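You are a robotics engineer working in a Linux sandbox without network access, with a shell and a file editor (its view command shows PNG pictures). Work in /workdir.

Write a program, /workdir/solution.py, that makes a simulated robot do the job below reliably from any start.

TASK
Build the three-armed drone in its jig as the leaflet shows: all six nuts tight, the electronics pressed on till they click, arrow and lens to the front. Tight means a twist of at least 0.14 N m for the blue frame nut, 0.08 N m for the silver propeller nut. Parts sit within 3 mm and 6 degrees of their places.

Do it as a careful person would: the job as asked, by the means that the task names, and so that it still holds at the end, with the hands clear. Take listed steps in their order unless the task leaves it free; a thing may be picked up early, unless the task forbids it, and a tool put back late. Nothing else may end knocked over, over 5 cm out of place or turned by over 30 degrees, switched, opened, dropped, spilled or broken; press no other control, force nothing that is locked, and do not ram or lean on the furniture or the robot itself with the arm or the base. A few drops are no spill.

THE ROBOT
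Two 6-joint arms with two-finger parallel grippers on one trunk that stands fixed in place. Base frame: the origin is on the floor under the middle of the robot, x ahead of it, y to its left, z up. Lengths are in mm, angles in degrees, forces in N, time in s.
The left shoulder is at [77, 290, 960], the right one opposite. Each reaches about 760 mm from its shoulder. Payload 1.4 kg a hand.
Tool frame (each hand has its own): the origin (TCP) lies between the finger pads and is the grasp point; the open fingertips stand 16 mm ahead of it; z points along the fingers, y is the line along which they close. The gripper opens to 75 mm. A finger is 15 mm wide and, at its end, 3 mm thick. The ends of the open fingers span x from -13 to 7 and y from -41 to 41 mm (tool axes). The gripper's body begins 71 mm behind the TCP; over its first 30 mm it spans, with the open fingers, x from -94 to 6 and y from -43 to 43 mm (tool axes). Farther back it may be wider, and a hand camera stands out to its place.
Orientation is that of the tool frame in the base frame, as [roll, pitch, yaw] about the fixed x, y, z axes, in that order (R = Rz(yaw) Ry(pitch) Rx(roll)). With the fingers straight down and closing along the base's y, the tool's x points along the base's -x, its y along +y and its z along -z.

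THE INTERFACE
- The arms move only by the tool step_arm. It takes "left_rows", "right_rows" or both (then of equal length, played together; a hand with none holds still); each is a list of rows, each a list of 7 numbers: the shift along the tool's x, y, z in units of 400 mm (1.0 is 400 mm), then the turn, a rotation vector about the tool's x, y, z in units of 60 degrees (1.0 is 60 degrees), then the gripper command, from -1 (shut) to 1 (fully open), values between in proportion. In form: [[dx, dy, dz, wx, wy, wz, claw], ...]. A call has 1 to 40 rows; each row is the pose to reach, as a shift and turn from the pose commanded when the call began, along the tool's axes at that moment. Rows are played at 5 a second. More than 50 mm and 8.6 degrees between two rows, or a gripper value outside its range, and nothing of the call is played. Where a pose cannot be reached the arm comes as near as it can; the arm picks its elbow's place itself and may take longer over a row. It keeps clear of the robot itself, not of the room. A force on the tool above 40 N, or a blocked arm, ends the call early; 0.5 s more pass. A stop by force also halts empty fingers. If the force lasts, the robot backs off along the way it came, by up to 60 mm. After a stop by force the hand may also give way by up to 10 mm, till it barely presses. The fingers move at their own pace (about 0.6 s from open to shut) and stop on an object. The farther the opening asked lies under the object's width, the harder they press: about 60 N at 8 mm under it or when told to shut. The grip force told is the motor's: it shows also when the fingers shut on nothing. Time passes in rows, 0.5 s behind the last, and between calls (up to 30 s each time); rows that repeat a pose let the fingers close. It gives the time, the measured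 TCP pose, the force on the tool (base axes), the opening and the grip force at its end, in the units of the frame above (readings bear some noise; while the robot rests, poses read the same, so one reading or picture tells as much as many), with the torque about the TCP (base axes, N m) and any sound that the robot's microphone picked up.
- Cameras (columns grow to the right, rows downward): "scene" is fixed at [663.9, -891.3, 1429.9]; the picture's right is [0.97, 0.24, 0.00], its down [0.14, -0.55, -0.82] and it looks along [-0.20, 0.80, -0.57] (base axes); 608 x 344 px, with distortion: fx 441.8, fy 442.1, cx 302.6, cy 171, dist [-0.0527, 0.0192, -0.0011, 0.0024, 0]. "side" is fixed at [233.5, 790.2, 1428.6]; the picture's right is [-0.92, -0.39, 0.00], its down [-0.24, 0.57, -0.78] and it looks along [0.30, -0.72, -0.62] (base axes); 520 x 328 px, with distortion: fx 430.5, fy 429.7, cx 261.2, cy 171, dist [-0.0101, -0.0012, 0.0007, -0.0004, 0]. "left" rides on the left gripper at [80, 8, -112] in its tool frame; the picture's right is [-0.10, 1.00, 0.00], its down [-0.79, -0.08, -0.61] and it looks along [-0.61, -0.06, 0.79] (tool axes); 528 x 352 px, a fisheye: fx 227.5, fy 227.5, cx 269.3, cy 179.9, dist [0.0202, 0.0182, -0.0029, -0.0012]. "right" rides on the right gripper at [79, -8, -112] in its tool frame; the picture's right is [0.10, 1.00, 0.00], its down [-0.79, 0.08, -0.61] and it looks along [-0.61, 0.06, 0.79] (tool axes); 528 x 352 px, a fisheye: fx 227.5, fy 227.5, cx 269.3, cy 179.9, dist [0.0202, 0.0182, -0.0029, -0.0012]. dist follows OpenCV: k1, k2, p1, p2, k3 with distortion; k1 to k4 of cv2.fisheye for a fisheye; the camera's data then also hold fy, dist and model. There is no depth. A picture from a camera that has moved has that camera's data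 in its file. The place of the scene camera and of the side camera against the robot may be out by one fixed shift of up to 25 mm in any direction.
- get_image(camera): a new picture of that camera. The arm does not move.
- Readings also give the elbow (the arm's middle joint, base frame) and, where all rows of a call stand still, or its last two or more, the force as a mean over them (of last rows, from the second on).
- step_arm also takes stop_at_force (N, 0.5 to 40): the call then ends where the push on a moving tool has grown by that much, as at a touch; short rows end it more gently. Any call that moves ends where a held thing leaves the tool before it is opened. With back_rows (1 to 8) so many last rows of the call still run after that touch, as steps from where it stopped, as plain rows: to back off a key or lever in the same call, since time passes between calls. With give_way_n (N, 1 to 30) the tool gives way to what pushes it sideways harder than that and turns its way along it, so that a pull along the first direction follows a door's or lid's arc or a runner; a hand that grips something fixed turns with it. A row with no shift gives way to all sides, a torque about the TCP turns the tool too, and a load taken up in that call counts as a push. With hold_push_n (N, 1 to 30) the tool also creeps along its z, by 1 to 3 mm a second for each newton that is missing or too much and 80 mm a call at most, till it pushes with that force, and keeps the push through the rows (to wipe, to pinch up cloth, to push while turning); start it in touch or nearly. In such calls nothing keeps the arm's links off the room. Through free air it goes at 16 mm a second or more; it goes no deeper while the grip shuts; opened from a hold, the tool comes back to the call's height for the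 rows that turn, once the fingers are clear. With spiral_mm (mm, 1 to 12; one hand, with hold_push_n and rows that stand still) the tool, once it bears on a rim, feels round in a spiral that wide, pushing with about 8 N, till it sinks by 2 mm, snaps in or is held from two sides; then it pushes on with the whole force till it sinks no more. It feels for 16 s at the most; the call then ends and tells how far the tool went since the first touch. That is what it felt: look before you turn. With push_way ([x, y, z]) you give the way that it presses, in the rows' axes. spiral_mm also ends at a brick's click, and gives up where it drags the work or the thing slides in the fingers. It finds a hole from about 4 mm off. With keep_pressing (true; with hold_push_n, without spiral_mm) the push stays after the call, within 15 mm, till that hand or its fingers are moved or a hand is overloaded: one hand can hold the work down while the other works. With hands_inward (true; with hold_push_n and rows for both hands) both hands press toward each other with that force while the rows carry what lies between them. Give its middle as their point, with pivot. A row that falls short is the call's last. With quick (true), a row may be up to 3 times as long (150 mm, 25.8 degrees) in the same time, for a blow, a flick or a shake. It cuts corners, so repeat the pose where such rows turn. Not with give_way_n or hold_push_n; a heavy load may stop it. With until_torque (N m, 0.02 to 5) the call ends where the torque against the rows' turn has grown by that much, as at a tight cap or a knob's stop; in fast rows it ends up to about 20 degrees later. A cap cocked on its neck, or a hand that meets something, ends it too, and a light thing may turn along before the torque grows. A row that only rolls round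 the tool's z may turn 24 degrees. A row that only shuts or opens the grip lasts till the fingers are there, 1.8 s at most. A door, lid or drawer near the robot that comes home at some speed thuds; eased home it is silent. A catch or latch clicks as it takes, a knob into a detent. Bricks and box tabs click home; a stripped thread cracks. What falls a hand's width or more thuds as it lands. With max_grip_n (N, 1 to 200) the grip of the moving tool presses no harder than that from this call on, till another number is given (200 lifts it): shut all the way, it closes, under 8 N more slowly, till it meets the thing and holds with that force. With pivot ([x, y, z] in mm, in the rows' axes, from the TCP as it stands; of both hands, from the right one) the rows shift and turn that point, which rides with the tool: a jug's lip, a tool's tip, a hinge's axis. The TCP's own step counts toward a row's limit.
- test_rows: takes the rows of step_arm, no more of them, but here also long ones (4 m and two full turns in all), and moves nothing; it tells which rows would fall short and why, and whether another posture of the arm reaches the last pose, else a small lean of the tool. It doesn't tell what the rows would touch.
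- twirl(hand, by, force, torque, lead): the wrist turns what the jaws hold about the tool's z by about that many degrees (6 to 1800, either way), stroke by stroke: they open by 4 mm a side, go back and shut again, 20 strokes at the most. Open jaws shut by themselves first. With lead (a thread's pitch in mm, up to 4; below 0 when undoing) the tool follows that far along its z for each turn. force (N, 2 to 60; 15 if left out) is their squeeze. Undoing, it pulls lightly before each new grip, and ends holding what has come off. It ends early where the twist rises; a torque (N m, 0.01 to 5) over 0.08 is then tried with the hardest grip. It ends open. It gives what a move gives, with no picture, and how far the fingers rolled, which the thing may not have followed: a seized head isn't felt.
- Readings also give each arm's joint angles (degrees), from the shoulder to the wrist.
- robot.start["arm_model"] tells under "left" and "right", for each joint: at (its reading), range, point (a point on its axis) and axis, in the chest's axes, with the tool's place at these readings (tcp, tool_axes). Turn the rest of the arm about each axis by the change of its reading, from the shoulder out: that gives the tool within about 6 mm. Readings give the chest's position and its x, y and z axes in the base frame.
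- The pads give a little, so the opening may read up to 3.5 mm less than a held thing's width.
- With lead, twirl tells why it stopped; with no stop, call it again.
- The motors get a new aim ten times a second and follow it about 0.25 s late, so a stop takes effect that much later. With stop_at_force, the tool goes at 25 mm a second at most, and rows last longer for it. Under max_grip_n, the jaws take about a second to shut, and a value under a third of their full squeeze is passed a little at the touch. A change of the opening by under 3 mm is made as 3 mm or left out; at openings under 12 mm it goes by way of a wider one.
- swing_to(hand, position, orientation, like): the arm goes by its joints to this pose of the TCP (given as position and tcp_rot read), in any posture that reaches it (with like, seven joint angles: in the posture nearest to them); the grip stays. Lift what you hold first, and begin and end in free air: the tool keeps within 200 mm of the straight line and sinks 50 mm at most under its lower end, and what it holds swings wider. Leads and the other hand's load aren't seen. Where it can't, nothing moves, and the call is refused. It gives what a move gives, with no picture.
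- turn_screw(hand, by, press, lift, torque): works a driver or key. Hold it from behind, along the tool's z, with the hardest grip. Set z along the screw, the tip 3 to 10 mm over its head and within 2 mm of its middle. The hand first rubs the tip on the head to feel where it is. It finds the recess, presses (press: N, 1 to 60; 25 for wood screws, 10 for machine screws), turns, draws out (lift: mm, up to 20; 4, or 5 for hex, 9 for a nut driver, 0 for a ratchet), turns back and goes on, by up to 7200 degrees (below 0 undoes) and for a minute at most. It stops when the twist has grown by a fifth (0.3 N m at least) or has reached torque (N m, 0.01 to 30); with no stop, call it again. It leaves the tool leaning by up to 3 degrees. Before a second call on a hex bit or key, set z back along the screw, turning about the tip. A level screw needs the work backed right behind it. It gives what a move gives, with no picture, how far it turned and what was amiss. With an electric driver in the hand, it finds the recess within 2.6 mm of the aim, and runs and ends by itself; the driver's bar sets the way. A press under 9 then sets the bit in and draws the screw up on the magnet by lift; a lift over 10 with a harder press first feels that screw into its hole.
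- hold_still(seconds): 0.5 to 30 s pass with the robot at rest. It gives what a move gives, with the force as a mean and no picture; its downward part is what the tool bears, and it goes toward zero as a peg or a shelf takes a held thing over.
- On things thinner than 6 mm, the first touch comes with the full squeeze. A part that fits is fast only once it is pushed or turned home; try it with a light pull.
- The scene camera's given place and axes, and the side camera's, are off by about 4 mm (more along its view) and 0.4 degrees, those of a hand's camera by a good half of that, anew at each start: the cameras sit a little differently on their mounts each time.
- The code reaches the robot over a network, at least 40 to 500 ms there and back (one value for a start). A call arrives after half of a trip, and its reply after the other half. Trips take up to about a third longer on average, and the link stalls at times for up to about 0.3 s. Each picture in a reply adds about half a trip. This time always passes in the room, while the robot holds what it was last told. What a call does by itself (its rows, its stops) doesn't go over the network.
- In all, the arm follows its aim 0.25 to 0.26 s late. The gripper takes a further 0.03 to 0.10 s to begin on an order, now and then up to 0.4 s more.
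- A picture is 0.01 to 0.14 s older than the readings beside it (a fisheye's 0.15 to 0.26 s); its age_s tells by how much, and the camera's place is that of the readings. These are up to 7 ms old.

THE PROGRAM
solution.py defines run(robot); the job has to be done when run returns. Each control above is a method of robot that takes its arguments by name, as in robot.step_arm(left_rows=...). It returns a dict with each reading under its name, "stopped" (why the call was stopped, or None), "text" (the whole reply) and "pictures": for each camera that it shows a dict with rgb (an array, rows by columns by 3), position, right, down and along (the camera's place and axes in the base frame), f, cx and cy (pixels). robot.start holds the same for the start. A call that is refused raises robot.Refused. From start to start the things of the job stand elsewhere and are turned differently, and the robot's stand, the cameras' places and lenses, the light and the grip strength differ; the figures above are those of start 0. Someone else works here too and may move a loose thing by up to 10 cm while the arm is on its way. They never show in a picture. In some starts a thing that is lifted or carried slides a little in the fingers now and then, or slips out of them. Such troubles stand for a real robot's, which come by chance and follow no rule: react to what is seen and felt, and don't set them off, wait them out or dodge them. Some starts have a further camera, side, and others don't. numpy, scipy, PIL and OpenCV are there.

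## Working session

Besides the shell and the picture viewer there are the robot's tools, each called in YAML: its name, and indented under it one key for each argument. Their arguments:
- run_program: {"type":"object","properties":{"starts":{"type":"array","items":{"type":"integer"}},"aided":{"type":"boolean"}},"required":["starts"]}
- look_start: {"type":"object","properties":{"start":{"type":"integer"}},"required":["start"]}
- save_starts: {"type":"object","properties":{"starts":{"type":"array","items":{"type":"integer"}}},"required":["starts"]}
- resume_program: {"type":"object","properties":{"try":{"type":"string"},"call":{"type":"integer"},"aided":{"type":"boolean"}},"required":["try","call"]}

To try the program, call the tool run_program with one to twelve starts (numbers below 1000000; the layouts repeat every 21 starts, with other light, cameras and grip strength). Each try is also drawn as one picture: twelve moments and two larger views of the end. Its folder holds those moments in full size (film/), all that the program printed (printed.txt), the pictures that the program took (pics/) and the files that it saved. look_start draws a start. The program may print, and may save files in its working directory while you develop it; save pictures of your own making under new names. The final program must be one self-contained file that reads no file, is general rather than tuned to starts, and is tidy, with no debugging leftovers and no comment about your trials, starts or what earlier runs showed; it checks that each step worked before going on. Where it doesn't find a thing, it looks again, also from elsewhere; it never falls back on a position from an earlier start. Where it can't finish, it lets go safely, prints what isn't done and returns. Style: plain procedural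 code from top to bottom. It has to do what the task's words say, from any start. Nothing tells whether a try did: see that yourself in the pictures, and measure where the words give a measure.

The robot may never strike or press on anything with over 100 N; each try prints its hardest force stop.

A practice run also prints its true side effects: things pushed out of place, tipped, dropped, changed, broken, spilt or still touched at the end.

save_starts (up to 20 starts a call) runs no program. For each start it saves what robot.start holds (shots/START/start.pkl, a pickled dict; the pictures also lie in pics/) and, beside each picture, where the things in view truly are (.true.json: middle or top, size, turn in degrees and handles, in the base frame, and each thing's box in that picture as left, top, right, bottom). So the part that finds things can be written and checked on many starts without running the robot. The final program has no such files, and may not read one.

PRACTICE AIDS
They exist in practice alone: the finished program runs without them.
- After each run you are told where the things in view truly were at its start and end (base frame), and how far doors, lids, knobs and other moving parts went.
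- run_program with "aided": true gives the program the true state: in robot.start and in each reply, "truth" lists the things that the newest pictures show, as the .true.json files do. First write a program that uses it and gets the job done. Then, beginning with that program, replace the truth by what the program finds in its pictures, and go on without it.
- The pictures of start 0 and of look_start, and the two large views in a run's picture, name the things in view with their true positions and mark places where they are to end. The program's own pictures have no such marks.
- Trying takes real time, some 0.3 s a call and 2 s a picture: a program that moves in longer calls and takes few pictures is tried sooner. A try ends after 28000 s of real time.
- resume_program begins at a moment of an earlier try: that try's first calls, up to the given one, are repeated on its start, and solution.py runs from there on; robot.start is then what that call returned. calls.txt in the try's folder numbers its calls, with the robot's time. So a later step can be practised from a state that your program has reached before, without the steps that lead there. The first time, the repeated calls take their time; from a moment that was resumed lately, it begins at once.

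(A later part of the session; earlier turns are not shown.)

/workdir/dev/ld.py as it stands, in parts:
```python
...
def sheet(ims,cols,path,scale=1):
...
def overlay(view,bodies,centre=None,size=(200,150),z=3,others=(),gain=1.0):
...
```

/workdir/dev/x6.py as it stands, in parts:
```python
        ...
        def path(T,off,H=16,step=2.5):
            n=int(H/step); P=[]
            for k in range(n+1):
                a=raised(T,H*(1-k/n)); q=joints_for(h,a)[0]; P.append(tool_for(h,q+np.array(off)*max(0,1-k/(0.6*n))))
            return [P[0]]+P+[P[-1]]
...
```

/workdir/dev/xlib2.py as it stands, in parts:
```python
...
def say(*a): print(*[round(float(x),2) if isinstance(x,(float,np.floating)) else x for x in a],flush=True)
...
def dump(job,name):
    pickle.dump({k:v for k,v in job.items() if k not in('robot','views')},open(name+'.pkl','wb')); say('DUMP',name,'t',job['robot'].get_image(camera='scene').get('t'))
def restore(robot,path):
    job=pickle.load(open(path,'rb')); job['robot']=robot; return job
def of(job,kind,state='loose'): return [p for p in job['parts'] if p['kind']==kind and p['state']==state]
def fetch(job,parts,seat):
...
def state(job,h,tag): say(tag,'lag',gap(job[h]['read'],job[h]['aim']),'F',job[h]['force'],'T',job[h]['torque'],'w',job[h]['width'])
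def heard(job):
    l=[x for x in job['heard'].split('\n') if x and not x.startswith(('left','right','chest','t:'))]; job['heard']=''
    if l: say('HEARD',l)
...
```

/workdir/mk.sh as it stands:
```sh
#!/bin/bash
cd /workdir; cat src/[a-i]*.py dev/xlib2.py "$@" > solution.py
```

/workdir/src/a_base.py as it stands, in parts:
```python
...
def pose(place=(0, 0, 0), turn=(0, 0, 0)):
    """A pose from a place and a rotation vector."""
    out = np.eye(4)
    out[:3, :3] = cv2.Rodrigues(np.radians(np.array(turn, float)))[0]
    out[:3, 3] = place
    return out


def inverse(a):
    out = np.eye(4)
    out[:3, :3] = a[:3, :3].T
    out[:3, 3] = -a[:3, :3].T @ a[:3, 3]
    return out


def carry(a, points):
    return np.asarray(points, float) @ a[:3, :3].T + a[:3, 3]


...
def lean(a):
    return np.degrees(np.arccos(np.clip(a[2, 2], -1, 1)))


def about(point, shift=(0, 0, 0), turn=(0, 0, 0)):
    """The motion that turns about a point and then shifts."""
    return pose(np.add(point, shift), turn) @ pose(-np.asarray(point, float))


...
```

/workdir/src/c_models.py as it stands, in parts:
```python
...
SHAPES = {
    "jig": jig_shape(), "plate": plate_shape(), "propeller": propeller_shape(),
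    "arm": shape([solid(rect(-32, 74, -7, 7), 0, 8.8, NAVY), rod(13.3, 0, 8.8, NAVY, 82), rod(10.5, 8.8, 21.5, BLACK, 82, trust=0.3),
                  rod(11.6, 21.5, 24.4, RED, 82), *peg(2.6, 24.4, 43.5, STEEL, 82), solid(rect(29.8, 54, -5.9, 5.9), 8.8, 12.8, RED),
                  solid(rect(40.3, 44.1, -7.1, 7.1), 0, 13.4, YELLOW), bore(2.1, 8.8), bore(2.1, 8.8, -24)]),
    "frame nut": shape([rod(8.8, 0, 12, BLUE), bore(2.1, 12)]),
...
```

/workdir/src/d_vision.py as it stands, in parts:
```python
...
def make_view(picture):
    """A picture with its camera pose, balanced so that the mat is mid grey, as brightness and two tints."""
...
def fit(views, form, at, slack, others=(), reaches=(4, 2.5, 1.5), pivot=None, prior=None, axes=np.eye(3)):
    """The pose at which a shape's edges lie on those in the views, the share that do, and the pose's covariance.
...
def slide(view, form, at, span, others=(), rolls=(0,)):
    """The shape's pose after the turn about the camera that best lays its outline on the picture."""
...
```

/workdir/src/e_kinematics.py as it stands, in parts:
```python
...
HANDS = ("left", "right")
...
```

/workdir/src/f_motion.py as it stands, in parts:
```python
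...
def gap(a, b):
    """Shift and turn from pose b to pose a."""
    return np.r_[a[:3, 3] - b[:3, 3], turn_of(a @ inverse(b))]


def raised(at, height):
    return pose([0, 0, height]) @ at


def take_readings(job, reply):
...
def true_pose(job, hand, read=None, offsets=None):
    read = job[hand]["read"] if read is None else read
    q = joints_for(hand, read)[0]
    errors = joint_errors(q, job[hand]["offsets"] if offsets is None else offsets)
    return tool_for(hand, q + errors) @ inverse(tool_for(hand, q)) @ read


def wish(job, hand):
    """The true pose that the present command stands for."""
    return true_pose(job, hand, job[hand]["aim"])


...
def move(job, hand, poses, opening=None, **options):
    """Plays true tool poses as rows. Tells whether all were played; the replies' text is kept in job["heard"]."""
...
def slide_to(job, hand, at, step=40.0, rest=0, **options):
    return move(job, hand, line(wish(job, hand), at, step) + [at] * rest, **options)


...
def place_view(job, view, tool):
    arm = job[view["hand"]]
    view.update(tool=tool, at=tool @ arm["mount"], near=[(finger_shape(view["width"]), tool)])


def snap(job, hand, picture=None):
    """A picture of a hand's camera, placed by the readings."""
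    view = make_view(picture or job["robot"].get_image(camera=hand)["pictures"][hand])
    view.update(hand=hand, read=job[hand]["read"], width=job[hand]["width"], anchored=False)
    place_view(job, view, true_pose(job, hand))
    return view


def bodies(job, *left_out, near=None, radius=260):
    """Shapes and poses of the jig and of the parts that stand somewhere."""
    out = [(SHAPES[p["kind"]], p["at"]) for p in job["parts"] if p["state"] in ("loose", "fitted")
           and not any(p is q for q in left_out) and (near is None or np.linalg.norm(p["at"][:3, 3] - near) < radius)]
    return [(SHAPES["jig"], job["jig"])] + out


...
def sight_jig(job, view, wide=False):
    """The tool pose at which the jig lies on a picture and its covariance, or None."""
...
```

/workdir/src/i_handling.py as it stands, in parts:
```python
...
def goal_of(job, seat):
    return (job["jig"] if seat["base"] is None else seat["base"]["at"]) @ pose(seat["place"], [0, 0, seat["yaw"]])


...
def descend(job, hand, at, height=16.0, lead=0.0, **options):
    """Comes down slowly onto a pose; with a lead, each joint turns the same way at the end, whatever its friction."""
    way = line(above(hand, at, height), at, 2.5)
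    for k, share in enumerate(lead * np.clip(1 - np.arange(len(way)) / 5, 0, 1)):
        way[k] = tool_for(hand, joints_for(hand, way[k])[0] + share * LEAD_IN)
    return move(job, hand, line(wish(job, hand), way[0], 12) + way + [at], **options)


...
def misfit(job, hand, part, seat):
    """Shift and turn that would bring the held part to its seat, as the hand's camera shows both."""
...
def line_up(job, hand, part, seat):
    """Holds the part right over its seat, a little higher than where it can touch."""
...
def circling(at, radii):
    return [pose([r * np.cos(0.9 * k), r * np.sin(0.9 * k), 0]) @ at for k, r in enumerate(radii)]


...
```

View /workdir/runs/013_start0/film.png

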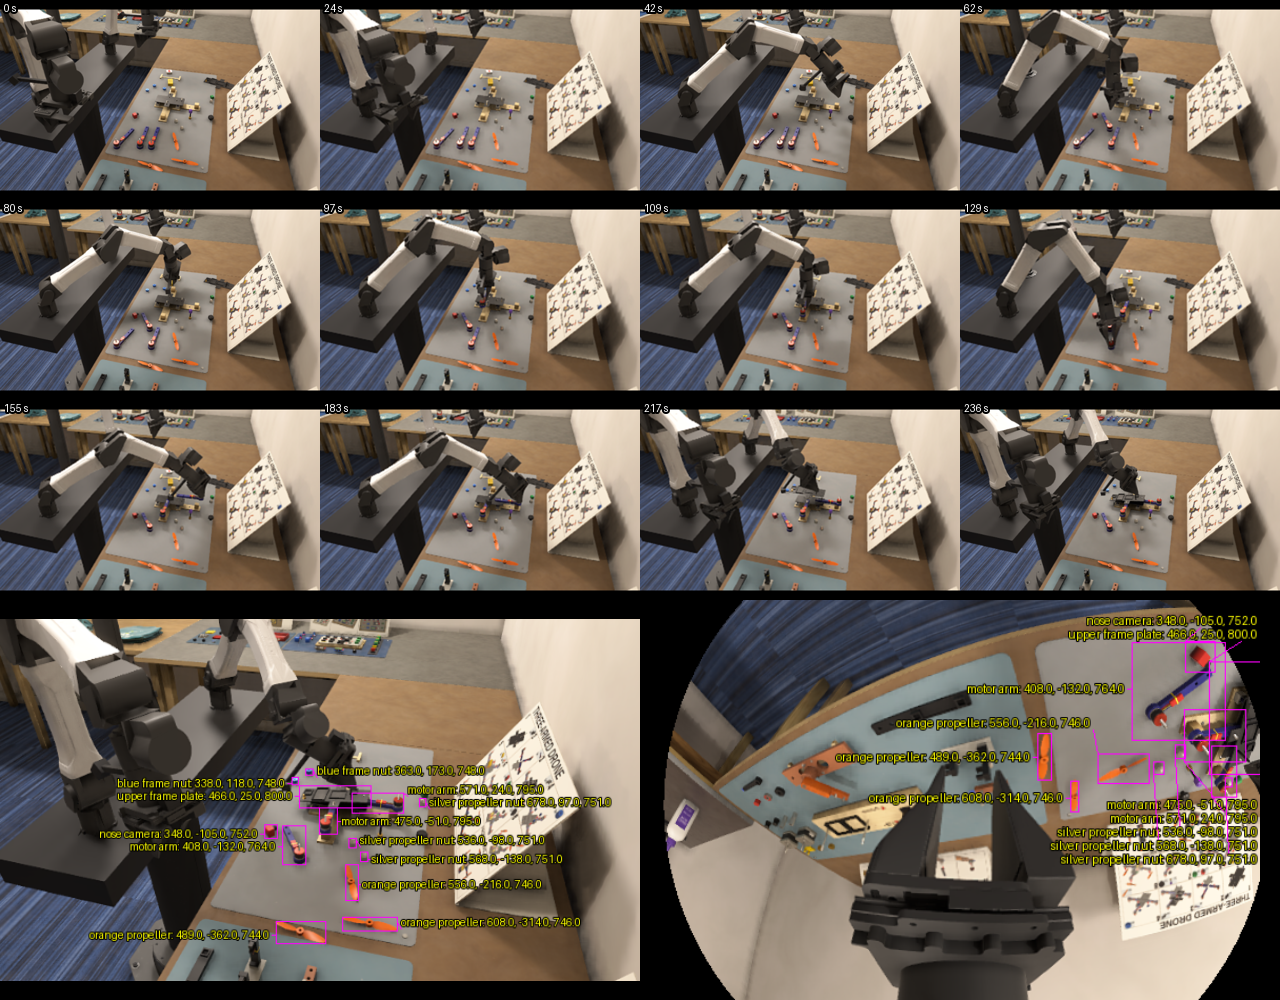

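```bash
cd /workdir && tail -3 runs/013_start0/calls.txt && cp runs/013_start0/plate.pkl dev/plate0.pkl && cat >> dev/xlib2.py <<'E'
class Timed:
    def __init__(s,r): s.r=r; s.t={}; s.start=r.start; s.Refused=r.Refused; s.t0=time.time(); s.truth=r.start.get('truth')
    def __getattr__(s,n):
        def f(**k):
            t=time.time(); r=getattr(s.r,n)(**k); e=s.t.setdefault(n,[0,0]); e[0]+=1; e[1]+=time.time()-t; s.last=r
            if n=='get_image': s.truth=r.get('truth')
            return r
        return f
    def report(s): say('TIME',time.time()-s.t0,'cpu',time.process_time(),{k:(a,round(b)) for k,(a,b) in s.t.items()})
def truth(job,name,near):
    T=[t for t in job['robot'].truth or [] if name in t['name']]
    if T: t=min(T,key=lambda t:np.linalg.norm(np.array(t['centre'])-near)); say('   TRUTH',{k:v for k,v in t.items() if k not in('box','name')})
E
cat > dev/x9.py <<'E'
def run(robot):
    robot=Timed(robot); job=restore(robot,'/workdir/dev/plate0.pkl')
    P=of(job,'plate','fitted')[0]; P['at']=job['jig']@pose([0,0,40])
    A=of(job,'arm','fitted')[0]
    for A in of(job,'arm','fitted'):
        if A['at'][1,3]>50: A.update(state='loose',at=pose([408,-132,742],[0,0,-57])@pose([-31.65,0,0]))
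    seat=dict(base=None,place=(0,-44,42.5),yaw=0,entry=11)
    h,part=fetch(job,of(job,'frame nut'),seat); entry=11
    home=line_up(job,h,part,seat); g=goal_of(job,seat)[:3,3]
    for attempt in range(2):
        descend(job,h,raised(home,entry-7),28,1)
        miss,place,ray=misfit(job,h,part,seat); z0=true_pose(job,h)[2,3]+miss[2]; H=lambda:true_pose(job,h)[2,3]-z0
        state(job,h,'touch %.1f'%H()); truth(job,'blue',g); heard(job)
        if np.linalg.norm(miss[:2])<0.8: break
        home=about(place,0.8*miss[:3]*[1,1,0])@home
    at=wish(job,h); move(job,h,circling(at,[1.5]+[3]*7+[1.5,0,0])); state(job,h,'circle %.1f'%H()); heard(job)
    misfit(job,h,part,seat); truth(job,'blue',g)
    for d in ([6,0,0],[-6,0,0],[0,6,0],[0,-6,0],[0,0,0]):
        slide_to(job,h,pose(d)@at,3,1); say(d,gap(job[h]['read'],job[h]['aim'])[:3]+d,H(),job[h]['force'])
    misfit(job,h,part,seat); truth(job,'blue',g); heard(job)
    dump(job,'nut_on'); robot.report()
E
./mk.sh dev/x9.py
```

```text
123 235.4 s step_arm
124 235.4 s get_image
125 235.6 s get_image
```

resume_program:
  try: "013_start0"
  call: 125
  aided: true

```text
start 0: the program ran to its end; ended at 288 s after 29 calls; force stops 0; side effects: tc nut1 is still touched; picture: runs/014_start0/film.png
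truly, at the start (base frame, mm): motor arm middle [349.0, -254.0, 764.0], turned -105.0 degrees; orange propeller middle [556.0, -216.0, 746.0], turned 111.0 degrees; motor arm middle [423.0, -230.0, 764.0], turned -88.0 degrees; orange propeller middle [608.0, -314.0, 746.0], turned -2.0 degrees; motor arm middle [469.0, -222.0, 764.0], turned -90.0 degrees; orange propeller middle [489.0, -362.0, 744.0], turned -12.0 degrees; upper frame plate middle [711.0, 297.0, 760.0], turned -105.0 degrees; blue frame nut middle [425.0, 155.0, 748.0], turned -6.0 degrees; blue frame nut middle [338.0, 118.0, 748.0], turned -95.0 degrees; blue frame nut middle [363.0, 173.0, 748.0], turned -94.0 degrees; silver propeller nut middle [536.0, -98.0, 751.0], turned -99.0 degrees; silver propeller nut middle [568.0, -138.0, 751.0], turned 36.0 degrees; silver propeller nut middle [678.0, 97.0, 751.0], turned 160.0 degrees; flight controller middle [410.0, 349.0, 749.0], turned 18.0 degrees; flight battery middle [443.0, 225.0, 751.0], turned -77.0 degrees; nose camera middle [348.0, -105.0, 752.0], turned 141.0 degrees
truly, at the end (base frame, mm): motor arm middle [475.0, -51.0, 795.0], turned -91.0 degrees; orange propeller middle [556.0, -216.0, 746.0], turned 111.0 degrees; motor arm middle [408.0, -132.0, 764.0], turned -57.0 degrees; orange propeller middle [608.0, -314.0, 746.0], turned -2.0 degrees; motor arm middle [571.0, 24.0, 795.0], turned -1.0 degrees; orange propeller middle [489.0, -362.0, 744.0], turned -12.0 degrees; upper frame plate middle [466.0, 26.0, 800.0], turned -90.0 degrees; blue frame nut middle [425.0, 155.0, 748.0], turned -6.0 degrees; blue frame nut middle [480.0, -25.0, 802.0], turned 21.0 degrees; blue frame nut middle [363.0, 173.0, 748.0],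 turned -94.0 degrees; silver propeller nut middle [536.0, -98.0, 751.0], turned -99.0 degrees; silver propeller nut middle [568.0, -138.0, 751.0], turned 36.0 degrees; silver propeller nut middle [678.0, 97.0, 751.0], turned 160.0 degrees; flight controller middle [410.0, 349.0, 749.0], turned 18.0 degrees; flight battery middle [443.0, 225.0, 751.0], turned -77.0 degrees; nose camera middle [348.0, -105.0, 752.0], turned 141.0 degrees
PLAN frame nut right -2.17 (0, 0, 20, 2.5)
take frame nut right (0, 0, 20, 2.5) 0.76 [339.45 118.86 741.14  -0.12   0.19 -94.57]
  miss [ 1.17 -2.71 -1.32 -0.01 -0.03  0.27] 0.76 True
  miss [-0.25 -1.6  -1.03 -0.3  -0.15 -0.17] 0.59 False
  width 17.2
    held [-0.73 -0.13 -0.43  0.04 -0.2  -0.02] 0.24
  misfit [ -0.57  -3.89 -18.69  -0.5   -0.02   0.  ] True
    held [-0.89 -0.16 -0.49  0.11 -0.17 -0.04] 0.39
  misfit [  2.13   1.77 -13.55   0.16  -0.01   0.  ] True
    held [-0.79 -0.04 -0.49  0.04 -0.12 -0.01] 0.29
  misfit [ -1.17  -0.83 -17.75   0.11   0.37  -0.  ] True
    held [-0.88 -0.   -0.56 -0.01 -0.15 -0.  ] 0.34
  misfit [-0.45 -0.84 -8.31 -0.09  0.09  0.  ] True
touch 8.3 lag [-0.27  2.    7.44  0.17 -0.14 -0.16] F [0.4 0.1 1.8] T [0.   0.01 0.01] w 16.8
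   TRUTH {'centre': [475.0, -22.0, 804.0], 'size': [18.0, 18.0, 12.0], 'yaw': 20.0, 'tilt': 12, 'foot_top_z': [796.0, 812.0]}
    held [-0.94 -0.23 -0.54  0.01 -0.16 -0.  ] 0.33
  misfit [-1.05  0.77 -8.24 -0.28  0.23  0.  ] True
touch 8.2 lag [ 0.55  1.32  7.4   0.4  -0.24 -0.11] F [0.6 0.1 3.3] T [-0.02  0.01 -0.02] w 16.8
   TRUTH {'centre': [475.0, -24.0, 803.0], 'size': [18.0, 18.0, 12.0], 'yaw': 21.0, 'tilt': 12, 'foot_top_z': [795.0, 811.0]}
circle 7.4 lag [ 2.35  2.32  6.6   0.7  -0.61 -0.05] F [ 1.2 -0.7  3.2] T [-0.04  0.   -0.02] w 16.8
    held [-1.02 -0.33 -0.54 -0.01 -0.32 -0.01] 0.4
  misfit [-3.39 -0.31 -7.73 -0.6   0.6   0.  ] True
   TRUTH {'centre': [477.0, -23.0, 803.0], 'size': [18.0, 18.0, 12.0], 'yaw': 21.0, 'tilt': 11, 'foot_top_z': [795.0, 811.0]}
[6, 0, 0] [6.38 1.93 6.13] 6.98 [-0.6  0.2  1.5]
[-6, 0, 0] [3.87 3.86 6.45] 7.26 [ 2.2 -0.6  2.9]
[0, 6, 0] [3.96 5.73 6.26] 7.1 [-2.9 -2.8  1.9]
[0, -6, 0] [ 4.99 -1.03  4.52] 5.35 [-1.7 -0.9  0.5]
[0, 0, 0] [3.88 1.6  6.39] 7.24 [ 0.1 -1.1  0.9]
    held [-1.11  0.03 -0.72 -0.06  0.01  0.02] 0.49
  misfit [-5.54  1.26 -7.28 -0.49  1.14  0.  ] True
   TRUTH {'centre': [480.0, -25.0, 802.0], 'size': [18.0, 18.0, 12.0], 'yaw': 21.0, 'tilt': 10, 'foot_top_z': [795.0, 810.0]}
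DUMP nut_on t None
TIME 55.96 cpu 3.03 {'step_arm': (18, 44), 'get_image': (11, 10)}
```

```bash
cd /workdir; cat $(ls -d runs/* | tail -1)/printed.txt
```

```text
PLAN frame nut right -2.17 (0, 0, 20, 2.5)
take frame nut right (0, 0, 20, 2.5) 0.76 [339.45 118.86 741.14  -0.12   0.19 -94.57]
  miss [ 1.17 -2.71 -1.32 -0.01 -0.03  0.27] 0.76 True
  miss [-0.25 -1.6  -1.03 -0.3  -0.15 -0.17] 0.59 False
  width 17.2
    held [-0.73 -0.13 -0.43  0.04 -0.2  -0.02] 0.24
  misfit [ -0.57  -3.89 -18.69  -0.5   -0.02   0.  ] True
    held [-0.89 -0.16 -0.49  0.11 -0.17 -0.04] 0.39
  misfit [  2.13   1.77 -13.55   0.16  -0.01   0.  ] True
    held [-0.79 -0.04 -0.49  0.04 -0.12 -0.01] 0.29
  misfit [ -1.17  -0.83 -17.75   0.11   0.37  -0.  ] True
    held [-0.88 -0.   -0.56 -0.01 -0.15 -0.  ] 0.34
  misfit [-0.45 -0.84 -8.31 -0.09  0.09  0.  ] True
touch 8.3 lag [-0.27  2.    7.44  0.17 -0.14 -0.16] F [0.4 0.1 1.8] T [0.   0.01 0.01] w 16.8
   TRUTH {'centre': [475.0, -22.0, 804.0], 'size': [18.0, 18.0, 12.0], 'yaw': 20.0, 'tilt': 12, 'foot_top_z': [796.0, 812.0]}
    held [-0.94 -0.23 -0.54  0.01 -0.16 -0.  ] 0.33
  misfit [-1.05  0.77 -8.24 -0.28  0.23  0.  ] True
touch 8.2 lag [ 0.55  1.32  7.4   0.4  -0.24 -0.11] F [0.6 0.1 3.3] T [-0.02  0.01 -0.02] w 16.8
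   TRUTH {'centre': [475.0, -24.0, 803.0], 'size': [18.0, 18.0, 12.0], 'yaw': 21.0, 'tilt': 12, 'foot_top_z': [795.0, 811.0]}
circle 7.4 lag [ 2.35  2.32  6.6   0.7  -0.61 -0.05] F [ 1.2 -0.7  3.2] T [-0.04  0.   -0.02] w 16.8
    held [-1.02 -0.33 -0.54 -0.01 -0.32 -0.01] 0.4
  misfit [-3.39 -0.31 -7.73 -0.6   0.6   0.  ] True
   TRUTH {'centre': [477.0, -23.0, 803.0], 'size': [18.0, 18.0, 12.0], 'yaw': 21.0, 'tilt': 11, 'foot_top_z': [795.0, 811.0]}
[6, 0, 0] [6.38 1.93 6.13] 6.98 [-0.6  0.2  1.5]
[-6, 0, 0] [3.87 3.86 6.45] 7.26 [ 2.2 -0.6  2.9]
[0, 6, 0] [3.96 5.73 6.26] 7.1 [-2.9 -2.8  1.9]
[0, -6, 0] [ 4.99 -1.03  4.52] 5.35 [-1.7 -0.9  0.5]
[0, 0, 0] [3.88 1.6  6.39] 7.24 [ 0.1 -1.1  0.9]
    held [-1.11  0.03 -0.72 -0.06  0.01  0.02] 0.49
  misfit [-5.54  1.26 -7.28 -0.49  1.14  0.  ] True
   TRUTH {'centre': [480.0, -25.0, 802.0], 'size': [18.0, 18.0, 12.0], 'yaw': 21.0, 'tilt': 10, 'foot_top_z': [795.0, 810.0]}
DUMP nut_on t None
TIME 55.96 cpu 3.03 {'step_arm': (18, 44), 'get_image': (11, 10)}
```

```bash
cd /workdir; ls runs/014_start0/pics | grep png | tr '\n' ' '; cat runs/014_start0/calls.txt | tail -32 | tr '\n' ';'; python3 -c "
exec(open('dev/ld.py').read())
import glob
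F=sorted(glob.glob('runs/014_start0/pics/*_right.png'))[-11:]
print(F)
ims=[cv2.imread(f)[:,:,::-1][40:240,160:380] for f in F]
sheet(ims,4,'/tmp/a.png',2.2)"
```

```text
154_scene.png 157_right.png 160_right.png 162_right.png 168_right.png 170_right.png 172_right.png 174_right.png 177_right.png 179_right.png 185_right.png 186_scene.png 123 235.4 s step_arm;124 235.4 s get_image;125 235.6 s get_image;126 240.8 s step_arm;127 245.8 s step_arm;128 245.9 s get_image;129 248.6 s step_arm;130 248.6 s get_image;131 251.1 s step_arm;132 251.3 s get_image;133 252.7 s step_arm;134 254.4 s step_arm;135 260.7 s step_arm;136 263.5 s step_arm;137 263.5 s get_image;138 266.6 s step_arm;139 266.7 s get_image;140 269.8 s step_arm;141 269.9 s get_image;142 273.6 s step_arm;143 273.6 s get_image;144 277.6 s step_arm;145 277.6 s get_image;146 280.6 s step_arm;147 280.7 s get_image;148 282.0 s step_arm;149 283.8 s step_arm;150 285.1 s step_arm;151 286.9 s step_arm;152 288.1 s step_arm;153 288.1 s get_image;154 288.4 s get_image;['runs/014_start0/pics/157_right.png', 'runs/014_start0/pics/160_right.png', 'runs/014_start0/pics/162_right.png', 'runs/014_start0/pics/168_right.png', 'runs/014_start0/pics/170_right.png', 'runs/014_start0/pics/172_right.png', 'runs/014_start0/pics/174_right.png', 'runs/014_start0/pics/177_right.png', 'runs/014_start0/pics/179_right.png', 'runs/014_start0/pics/185_right.png']
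```

View /tmp/a.png

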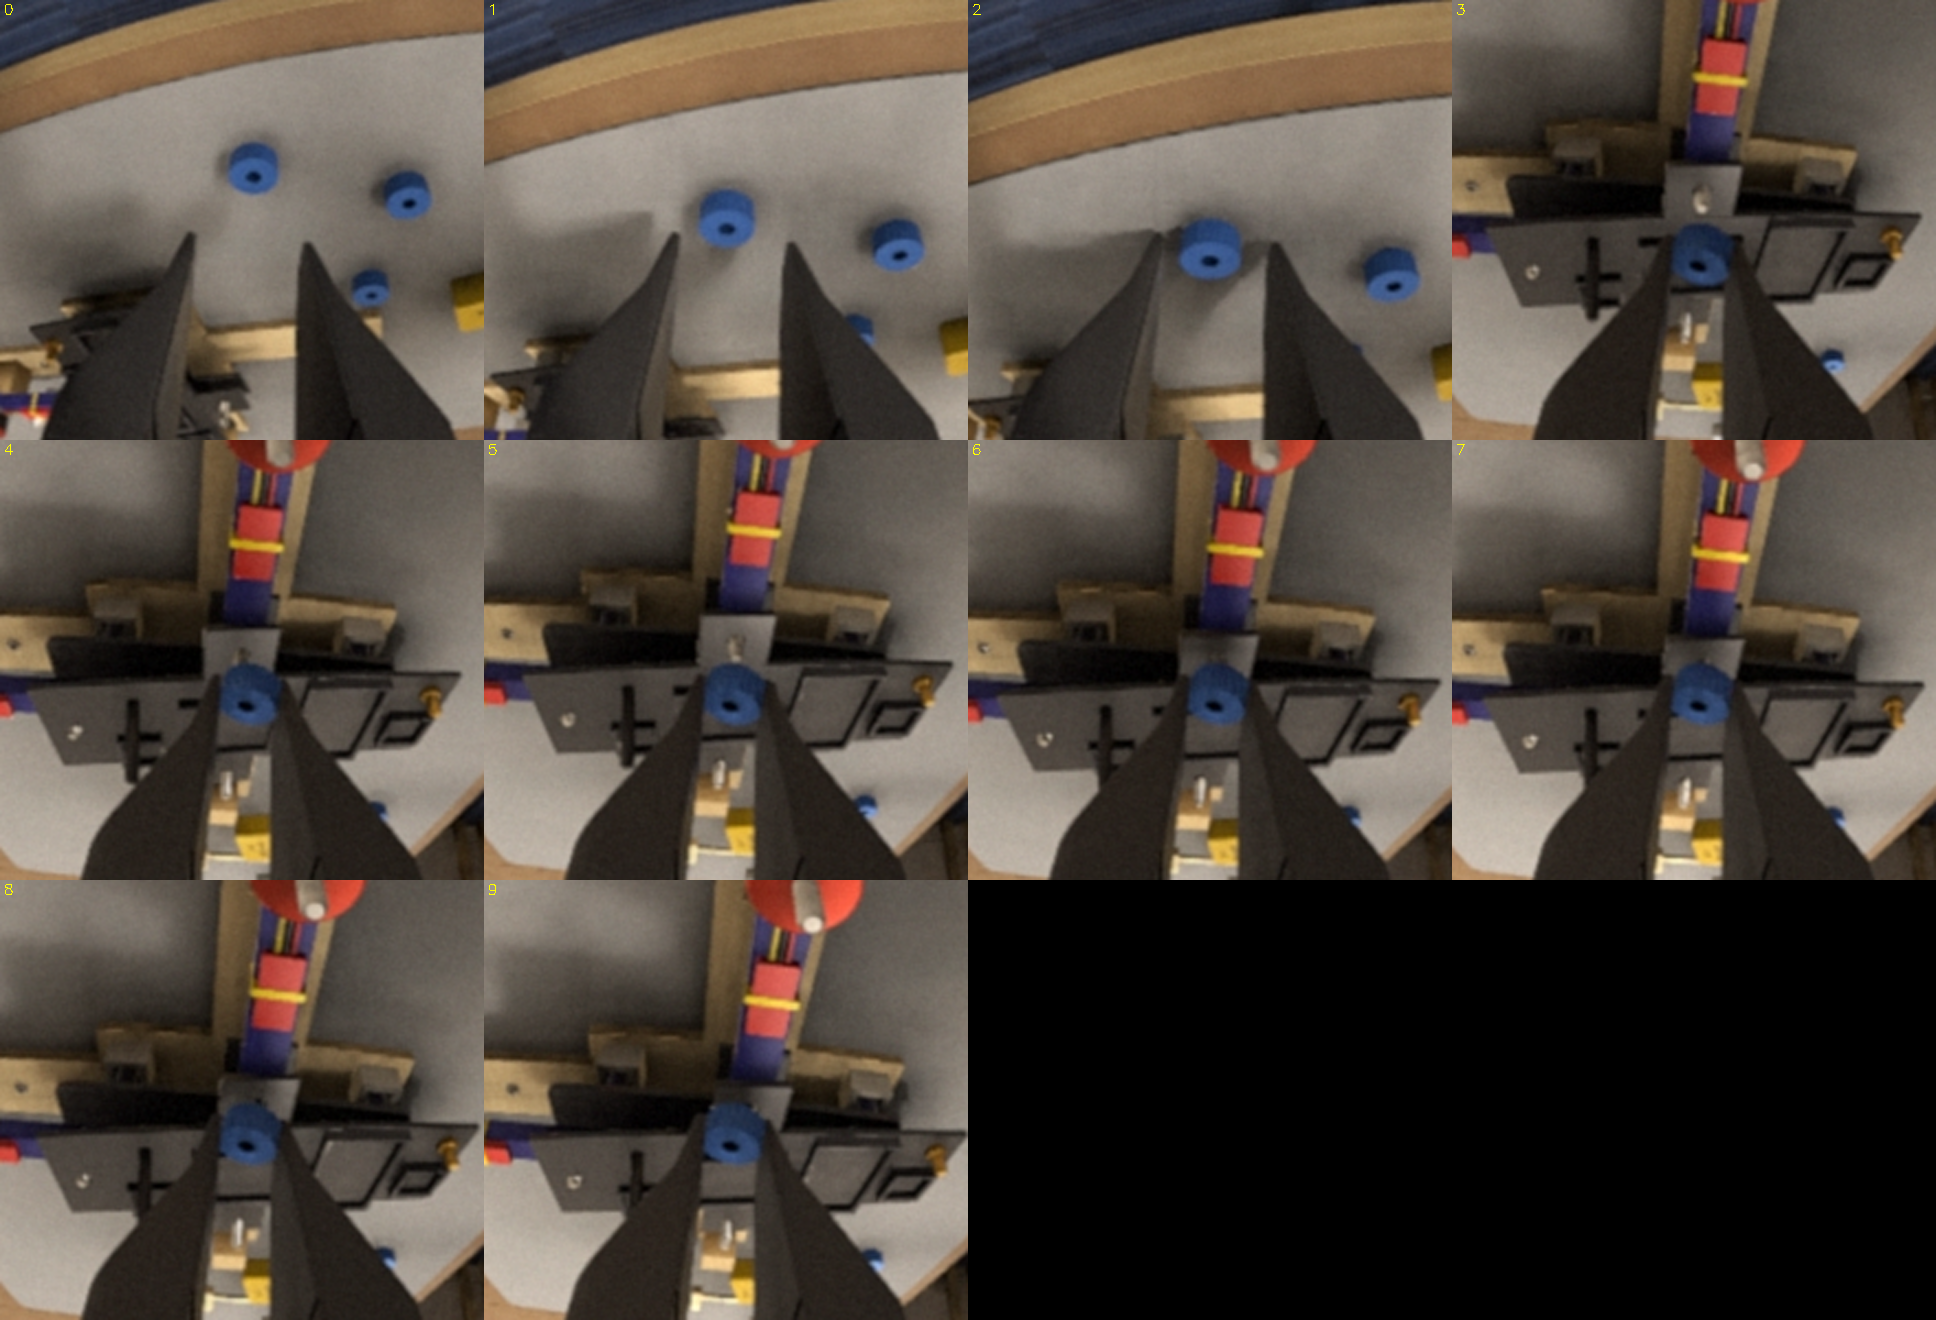

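```bash
cd /workdir && cat runs/014_start0/pics/174_right.json | head -c 900; echo; cat >> dev/ld.py <<'E'
np.set_printoptions(suppress=True,precision=2,linewidth=200)
def say(*a): print(*[round(float(x),2) if isinstance(x,(float,np.floating)) else x for x in a],flush=True)
def load_pic(path):
    p=json.load(open(path[:-4]+'.json')); p['rgb']=cv2.imread(path)[:,:,::-1].copy(); return p
_NM={}
def load_view(job,path,width,start=0):
    h='left' if 'left' in path else 'right'
    if (start,h) not in _NM:
        st=pickle.load(open(f'/workdir/shots/{start}/start.pkl','rb')); j={k:{} for k in HANDS}; take_readings(j,st)
        _NM[start,h]=inverse(j[h]['read'])@make_view(st['pictures'][h])['at']
    p=load_pic(path); job[h].update(read=make_view(p)['at']@inverse(_NM[start,h]),width=width)
    return snap(job,h,p)
E
cat > /tmp/t.py <<'E'
exec(open('dev/ld.py').read())
job=pickle.load(open('runs/014_start0/nut_on.pkl','rb')); part=job['right']['held']; ims=[]
for n in (168,172,174,177,179,185):
    v=load_view(job,f'runs/014_start0/pics/{n}_right.png',17); r=sight_jig(job,v); place_view(job,v,r[0])
    form=SHAPES[part['kind']]; at=v['tool']@part['taken']; oth=bodies(job)
    a=slide(v,form,at,8,oth,(-10,0,10))
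    f,sh,cov=fit([v],form,a,[2.5,.7,2.5,5,8,5],oth,(5,4,3,2,1.5),carry(v['tool'],[1,0,11]),at,v['tool'][:3,:3])
    say(n,sh,gap(inverse(v['tool'])@f,part['taken']),carry(f,[0,0,6]),lean(f))
    ims.append(overlay(v,[(form,f)]+oth,f[:3,3],(150,110),4,gain=1.5))
sheet(ims,3,'/tmp/a.png')
E
python3 /tmp/t.py
```

```text
{"position": [485.1, -136.0, 892.6], "right": [-0.9948, -0.0987, -0.0251], "down": [-0.0736, 0.5257, 0.8475], "along": [-0.0704, 0.845, -0.5302], "f": 227.5, "cx": 269.3, "cy": 179.9, "fy": 227.5, "dist": [0.0202, 0.0182, -0.0029, -0.0012], "model": "fisheye", "age_s": 0.24}
168 0.61 [-1.93  1.66 -1.22 -8.43 -1.51  3.32] [475.69 -13.53 810.42] 9.26
172 0.67 [-1.56  1.86 -1.04 -9.15 -0.21  4.56] [476.32 -16.72 809.04] 9.81
174 0.74 [-0.99  1.99 -1.84 -9.33  0.32  4.79] [475.53 -17.53 800.04] 10.3
177 0.71 [-0.85  1.58 -1.82 -7.9   0.24  3.97] [476.12 -19.16 799.79] 8.54
179 0.76 [-1.37  1.29 -1.17 -7.04 -0.85  3.07] [478.51 -17.71 798.86] 7.17
185 0.7 [-1.38  0.69 -0.94 -4.44 -0.08  1.36] [481.22 -19.14 798.06] 3.49
```

View /tmp/a.png

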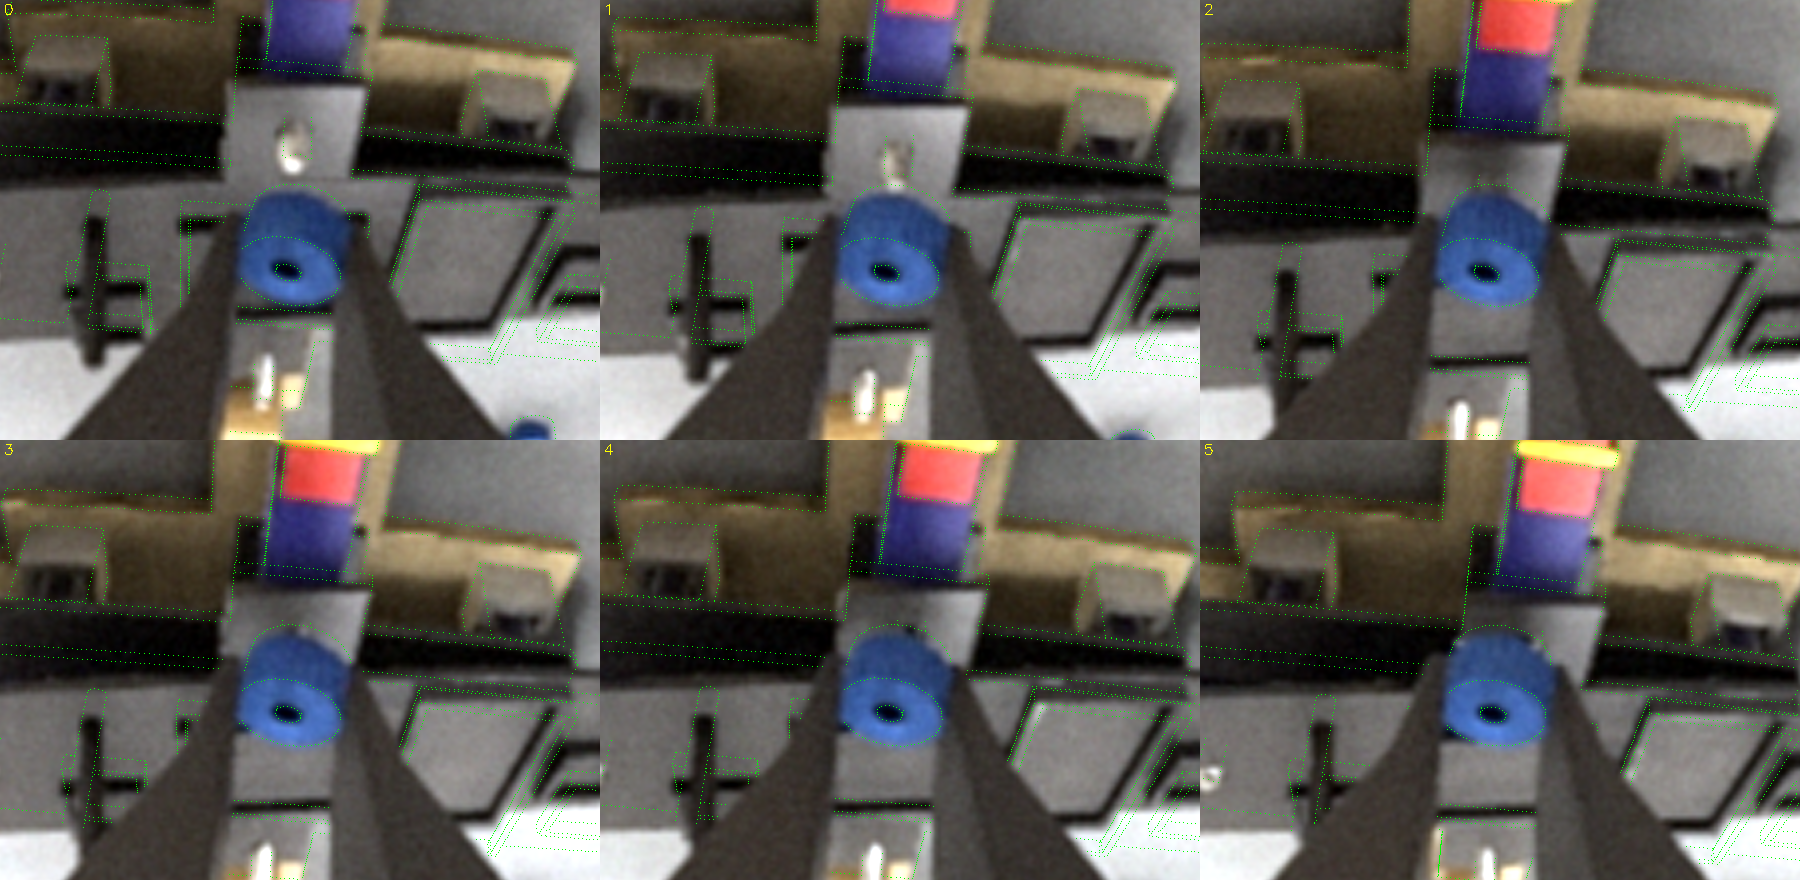

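```bash
cd /workdir && cat > /tmp/t.py <<'E'
exec(open('dev/ld.py').read())
job=pickle.load(open('dev/plate0.pkl','rb')); ims=[]
for A in job['parts']:
    if A['kind']=='arm' and A['at'][1,3]>50: A['state']='lost'
say(job['right']['offsets']); say(pickle.load(open('runs/014_start0/nut_on.pkl','rb'))['right']['offsets']); say(pickle.load(open('dev/cal0.pkl','rb'))['right']['offsets'])
N=[p for p in job['parts'] if p['kind']=='frame nut']
for n in (157,160,162,168,172,174,177,179,185):
    v=load_view(job,f'runs/014_start0/pics/{n}_right.png',17 if n>165 else 32); r=sight_jig(job,v)
    say(n,v['tool'][:3,3],None if r is None else (gap(r[0],v['tool']),np.sqrt(np.diag(r[1]))))
    if n<165:
        for p in N:
            for sl in ([5,5,.1,.1,.1,.1],[9,9,9,.1,.1,.1]):
                a=slide(v,SHAPES['frame nut'],p['at'],8)
                f,sh,_=fit([v],SHAPES['frame nut'],a,sl,prior=p['at']); say('   nut',p['at'][:2,3],gap(f,p['at'])[:3],sh)
        ims.append(overlay(v,bodies(job),None,(528,352),1.7))
sheet(ims,2,'/tmp/a.png')
E
python3 /tmp/t.py
```

```text
[ 0.27 -0.64  0.51 -0.79 -0.84  0.75  0.5  -0.2   0.55]
[ 0.33 -0.54  0.47 -0.8  -1.04  0.92  0.47 -0.23  0.51]
[ 0.41 -0.8   0.49 -0.85 -0.88  1.02  0.62 -0.21  0.65]
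157 [333.18 120.11 805.86] (array([ 0.4 ,  0.07, -1.79, -0.52, -0.11, -0.28]), array([1.99, 1.5 , 1.62, 0.33, 0.54, 0.48]))
   nut [425. 155.] [1.74 2.21 0.  ] 0.74
   nut [425. 155.] [-2.45  2.03  2.71] 0.75
   nut [338. 118.] [2.08 1.03 0.  ] 0.76
   nut [338. 118.] [ 2.14  0.99 -0.06] 0.76
   nut [363. 173.] [2.17 1.93 0.01] 0.75
   nut [363. 173.] [0.86 1.71 1.26] 0.77
160 [337.41 121.62 778.35] (array([-1.01,  1.17, -0.94, -0.44,  0.13, -0.2 ]), array([3.1 , 2.51, 2.37, 0.41, 0.67, 0.72]))
   nut [425. 155.] [2.79 1.36 0.  ] 0.62
   nut [425. 155.] [0.42 1.23 1.33] 0.66
   nut [338. 118.] [3.48 0.11 0.01] 0.8
   nut [338. 118.] [1.77 0.64 1.63] 0.79
   nut [363. 173.] [3.79 1.4  0.01] 0.79
   nut [363. 173.] [1.65 0.99 1.65] 0.79
162 [339.59 121.64 764.04] None
   nut [425. 155.] [-0.59  2.08 -0.  ] 0.32
   nut [425. 155.] [2.32 2.44 4.68] 1.0
   nut [338. 118.] [4.17 0.49 0.01] 0.58
   nut [338. 118.] [-2.95  2.7   5.98] 0.76
   nut [363. 173.] [5.05 2.39 0.02] 0.76
   nut [363. 173.] [1.34 1.77 2.44] 0.77
168 [475.81 -18.76 824.7 ] (array([ 0.69,  1.03, -0.71, -0.09, -0.02,  0.  ]), array([0.39, 0.7 , 0.77, 0.39, 0.27, 0.17]))
172 [476.22 -21.19 823.76] (array([ 0.85,  0.67, -0.74, -0.22, -0.24, -0.1 ]), array([0.37, 0.69, 0.77, 0.38, 0.26, 0.18]))
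174 [475.53 -21.77 814.19] (array([ 0.89,  0.99, -0.59, -0.11, -0.16, -0.04]), array([0.3 , 0.67, 0.68, 0.37, 0.24, 0.17]))
177 [475.96 -22.93 813.87] (array([ 0.74,  0.66, -0.5 , -0.2 , -0.26, -0.09]), array([0.3 , 0.71, 0.74, 0.36, 0.26, 0.18]))
179 [477.7  -22.02 813.29] (array([ 1.16,  0.31, -0.36, -0.06, -0.2 , -0.11]), array([0.31, 0.76, 0.75, 0.42, 0.27, 0.2 ]))
185 [479.27 -22.74 812.73] (array([ 1.82, -0.33, -0.73, -0.23, -0.32, -0.23]), array([0.29, 0.74, 0.78, 0.36, 0.24, 0.15]))
```

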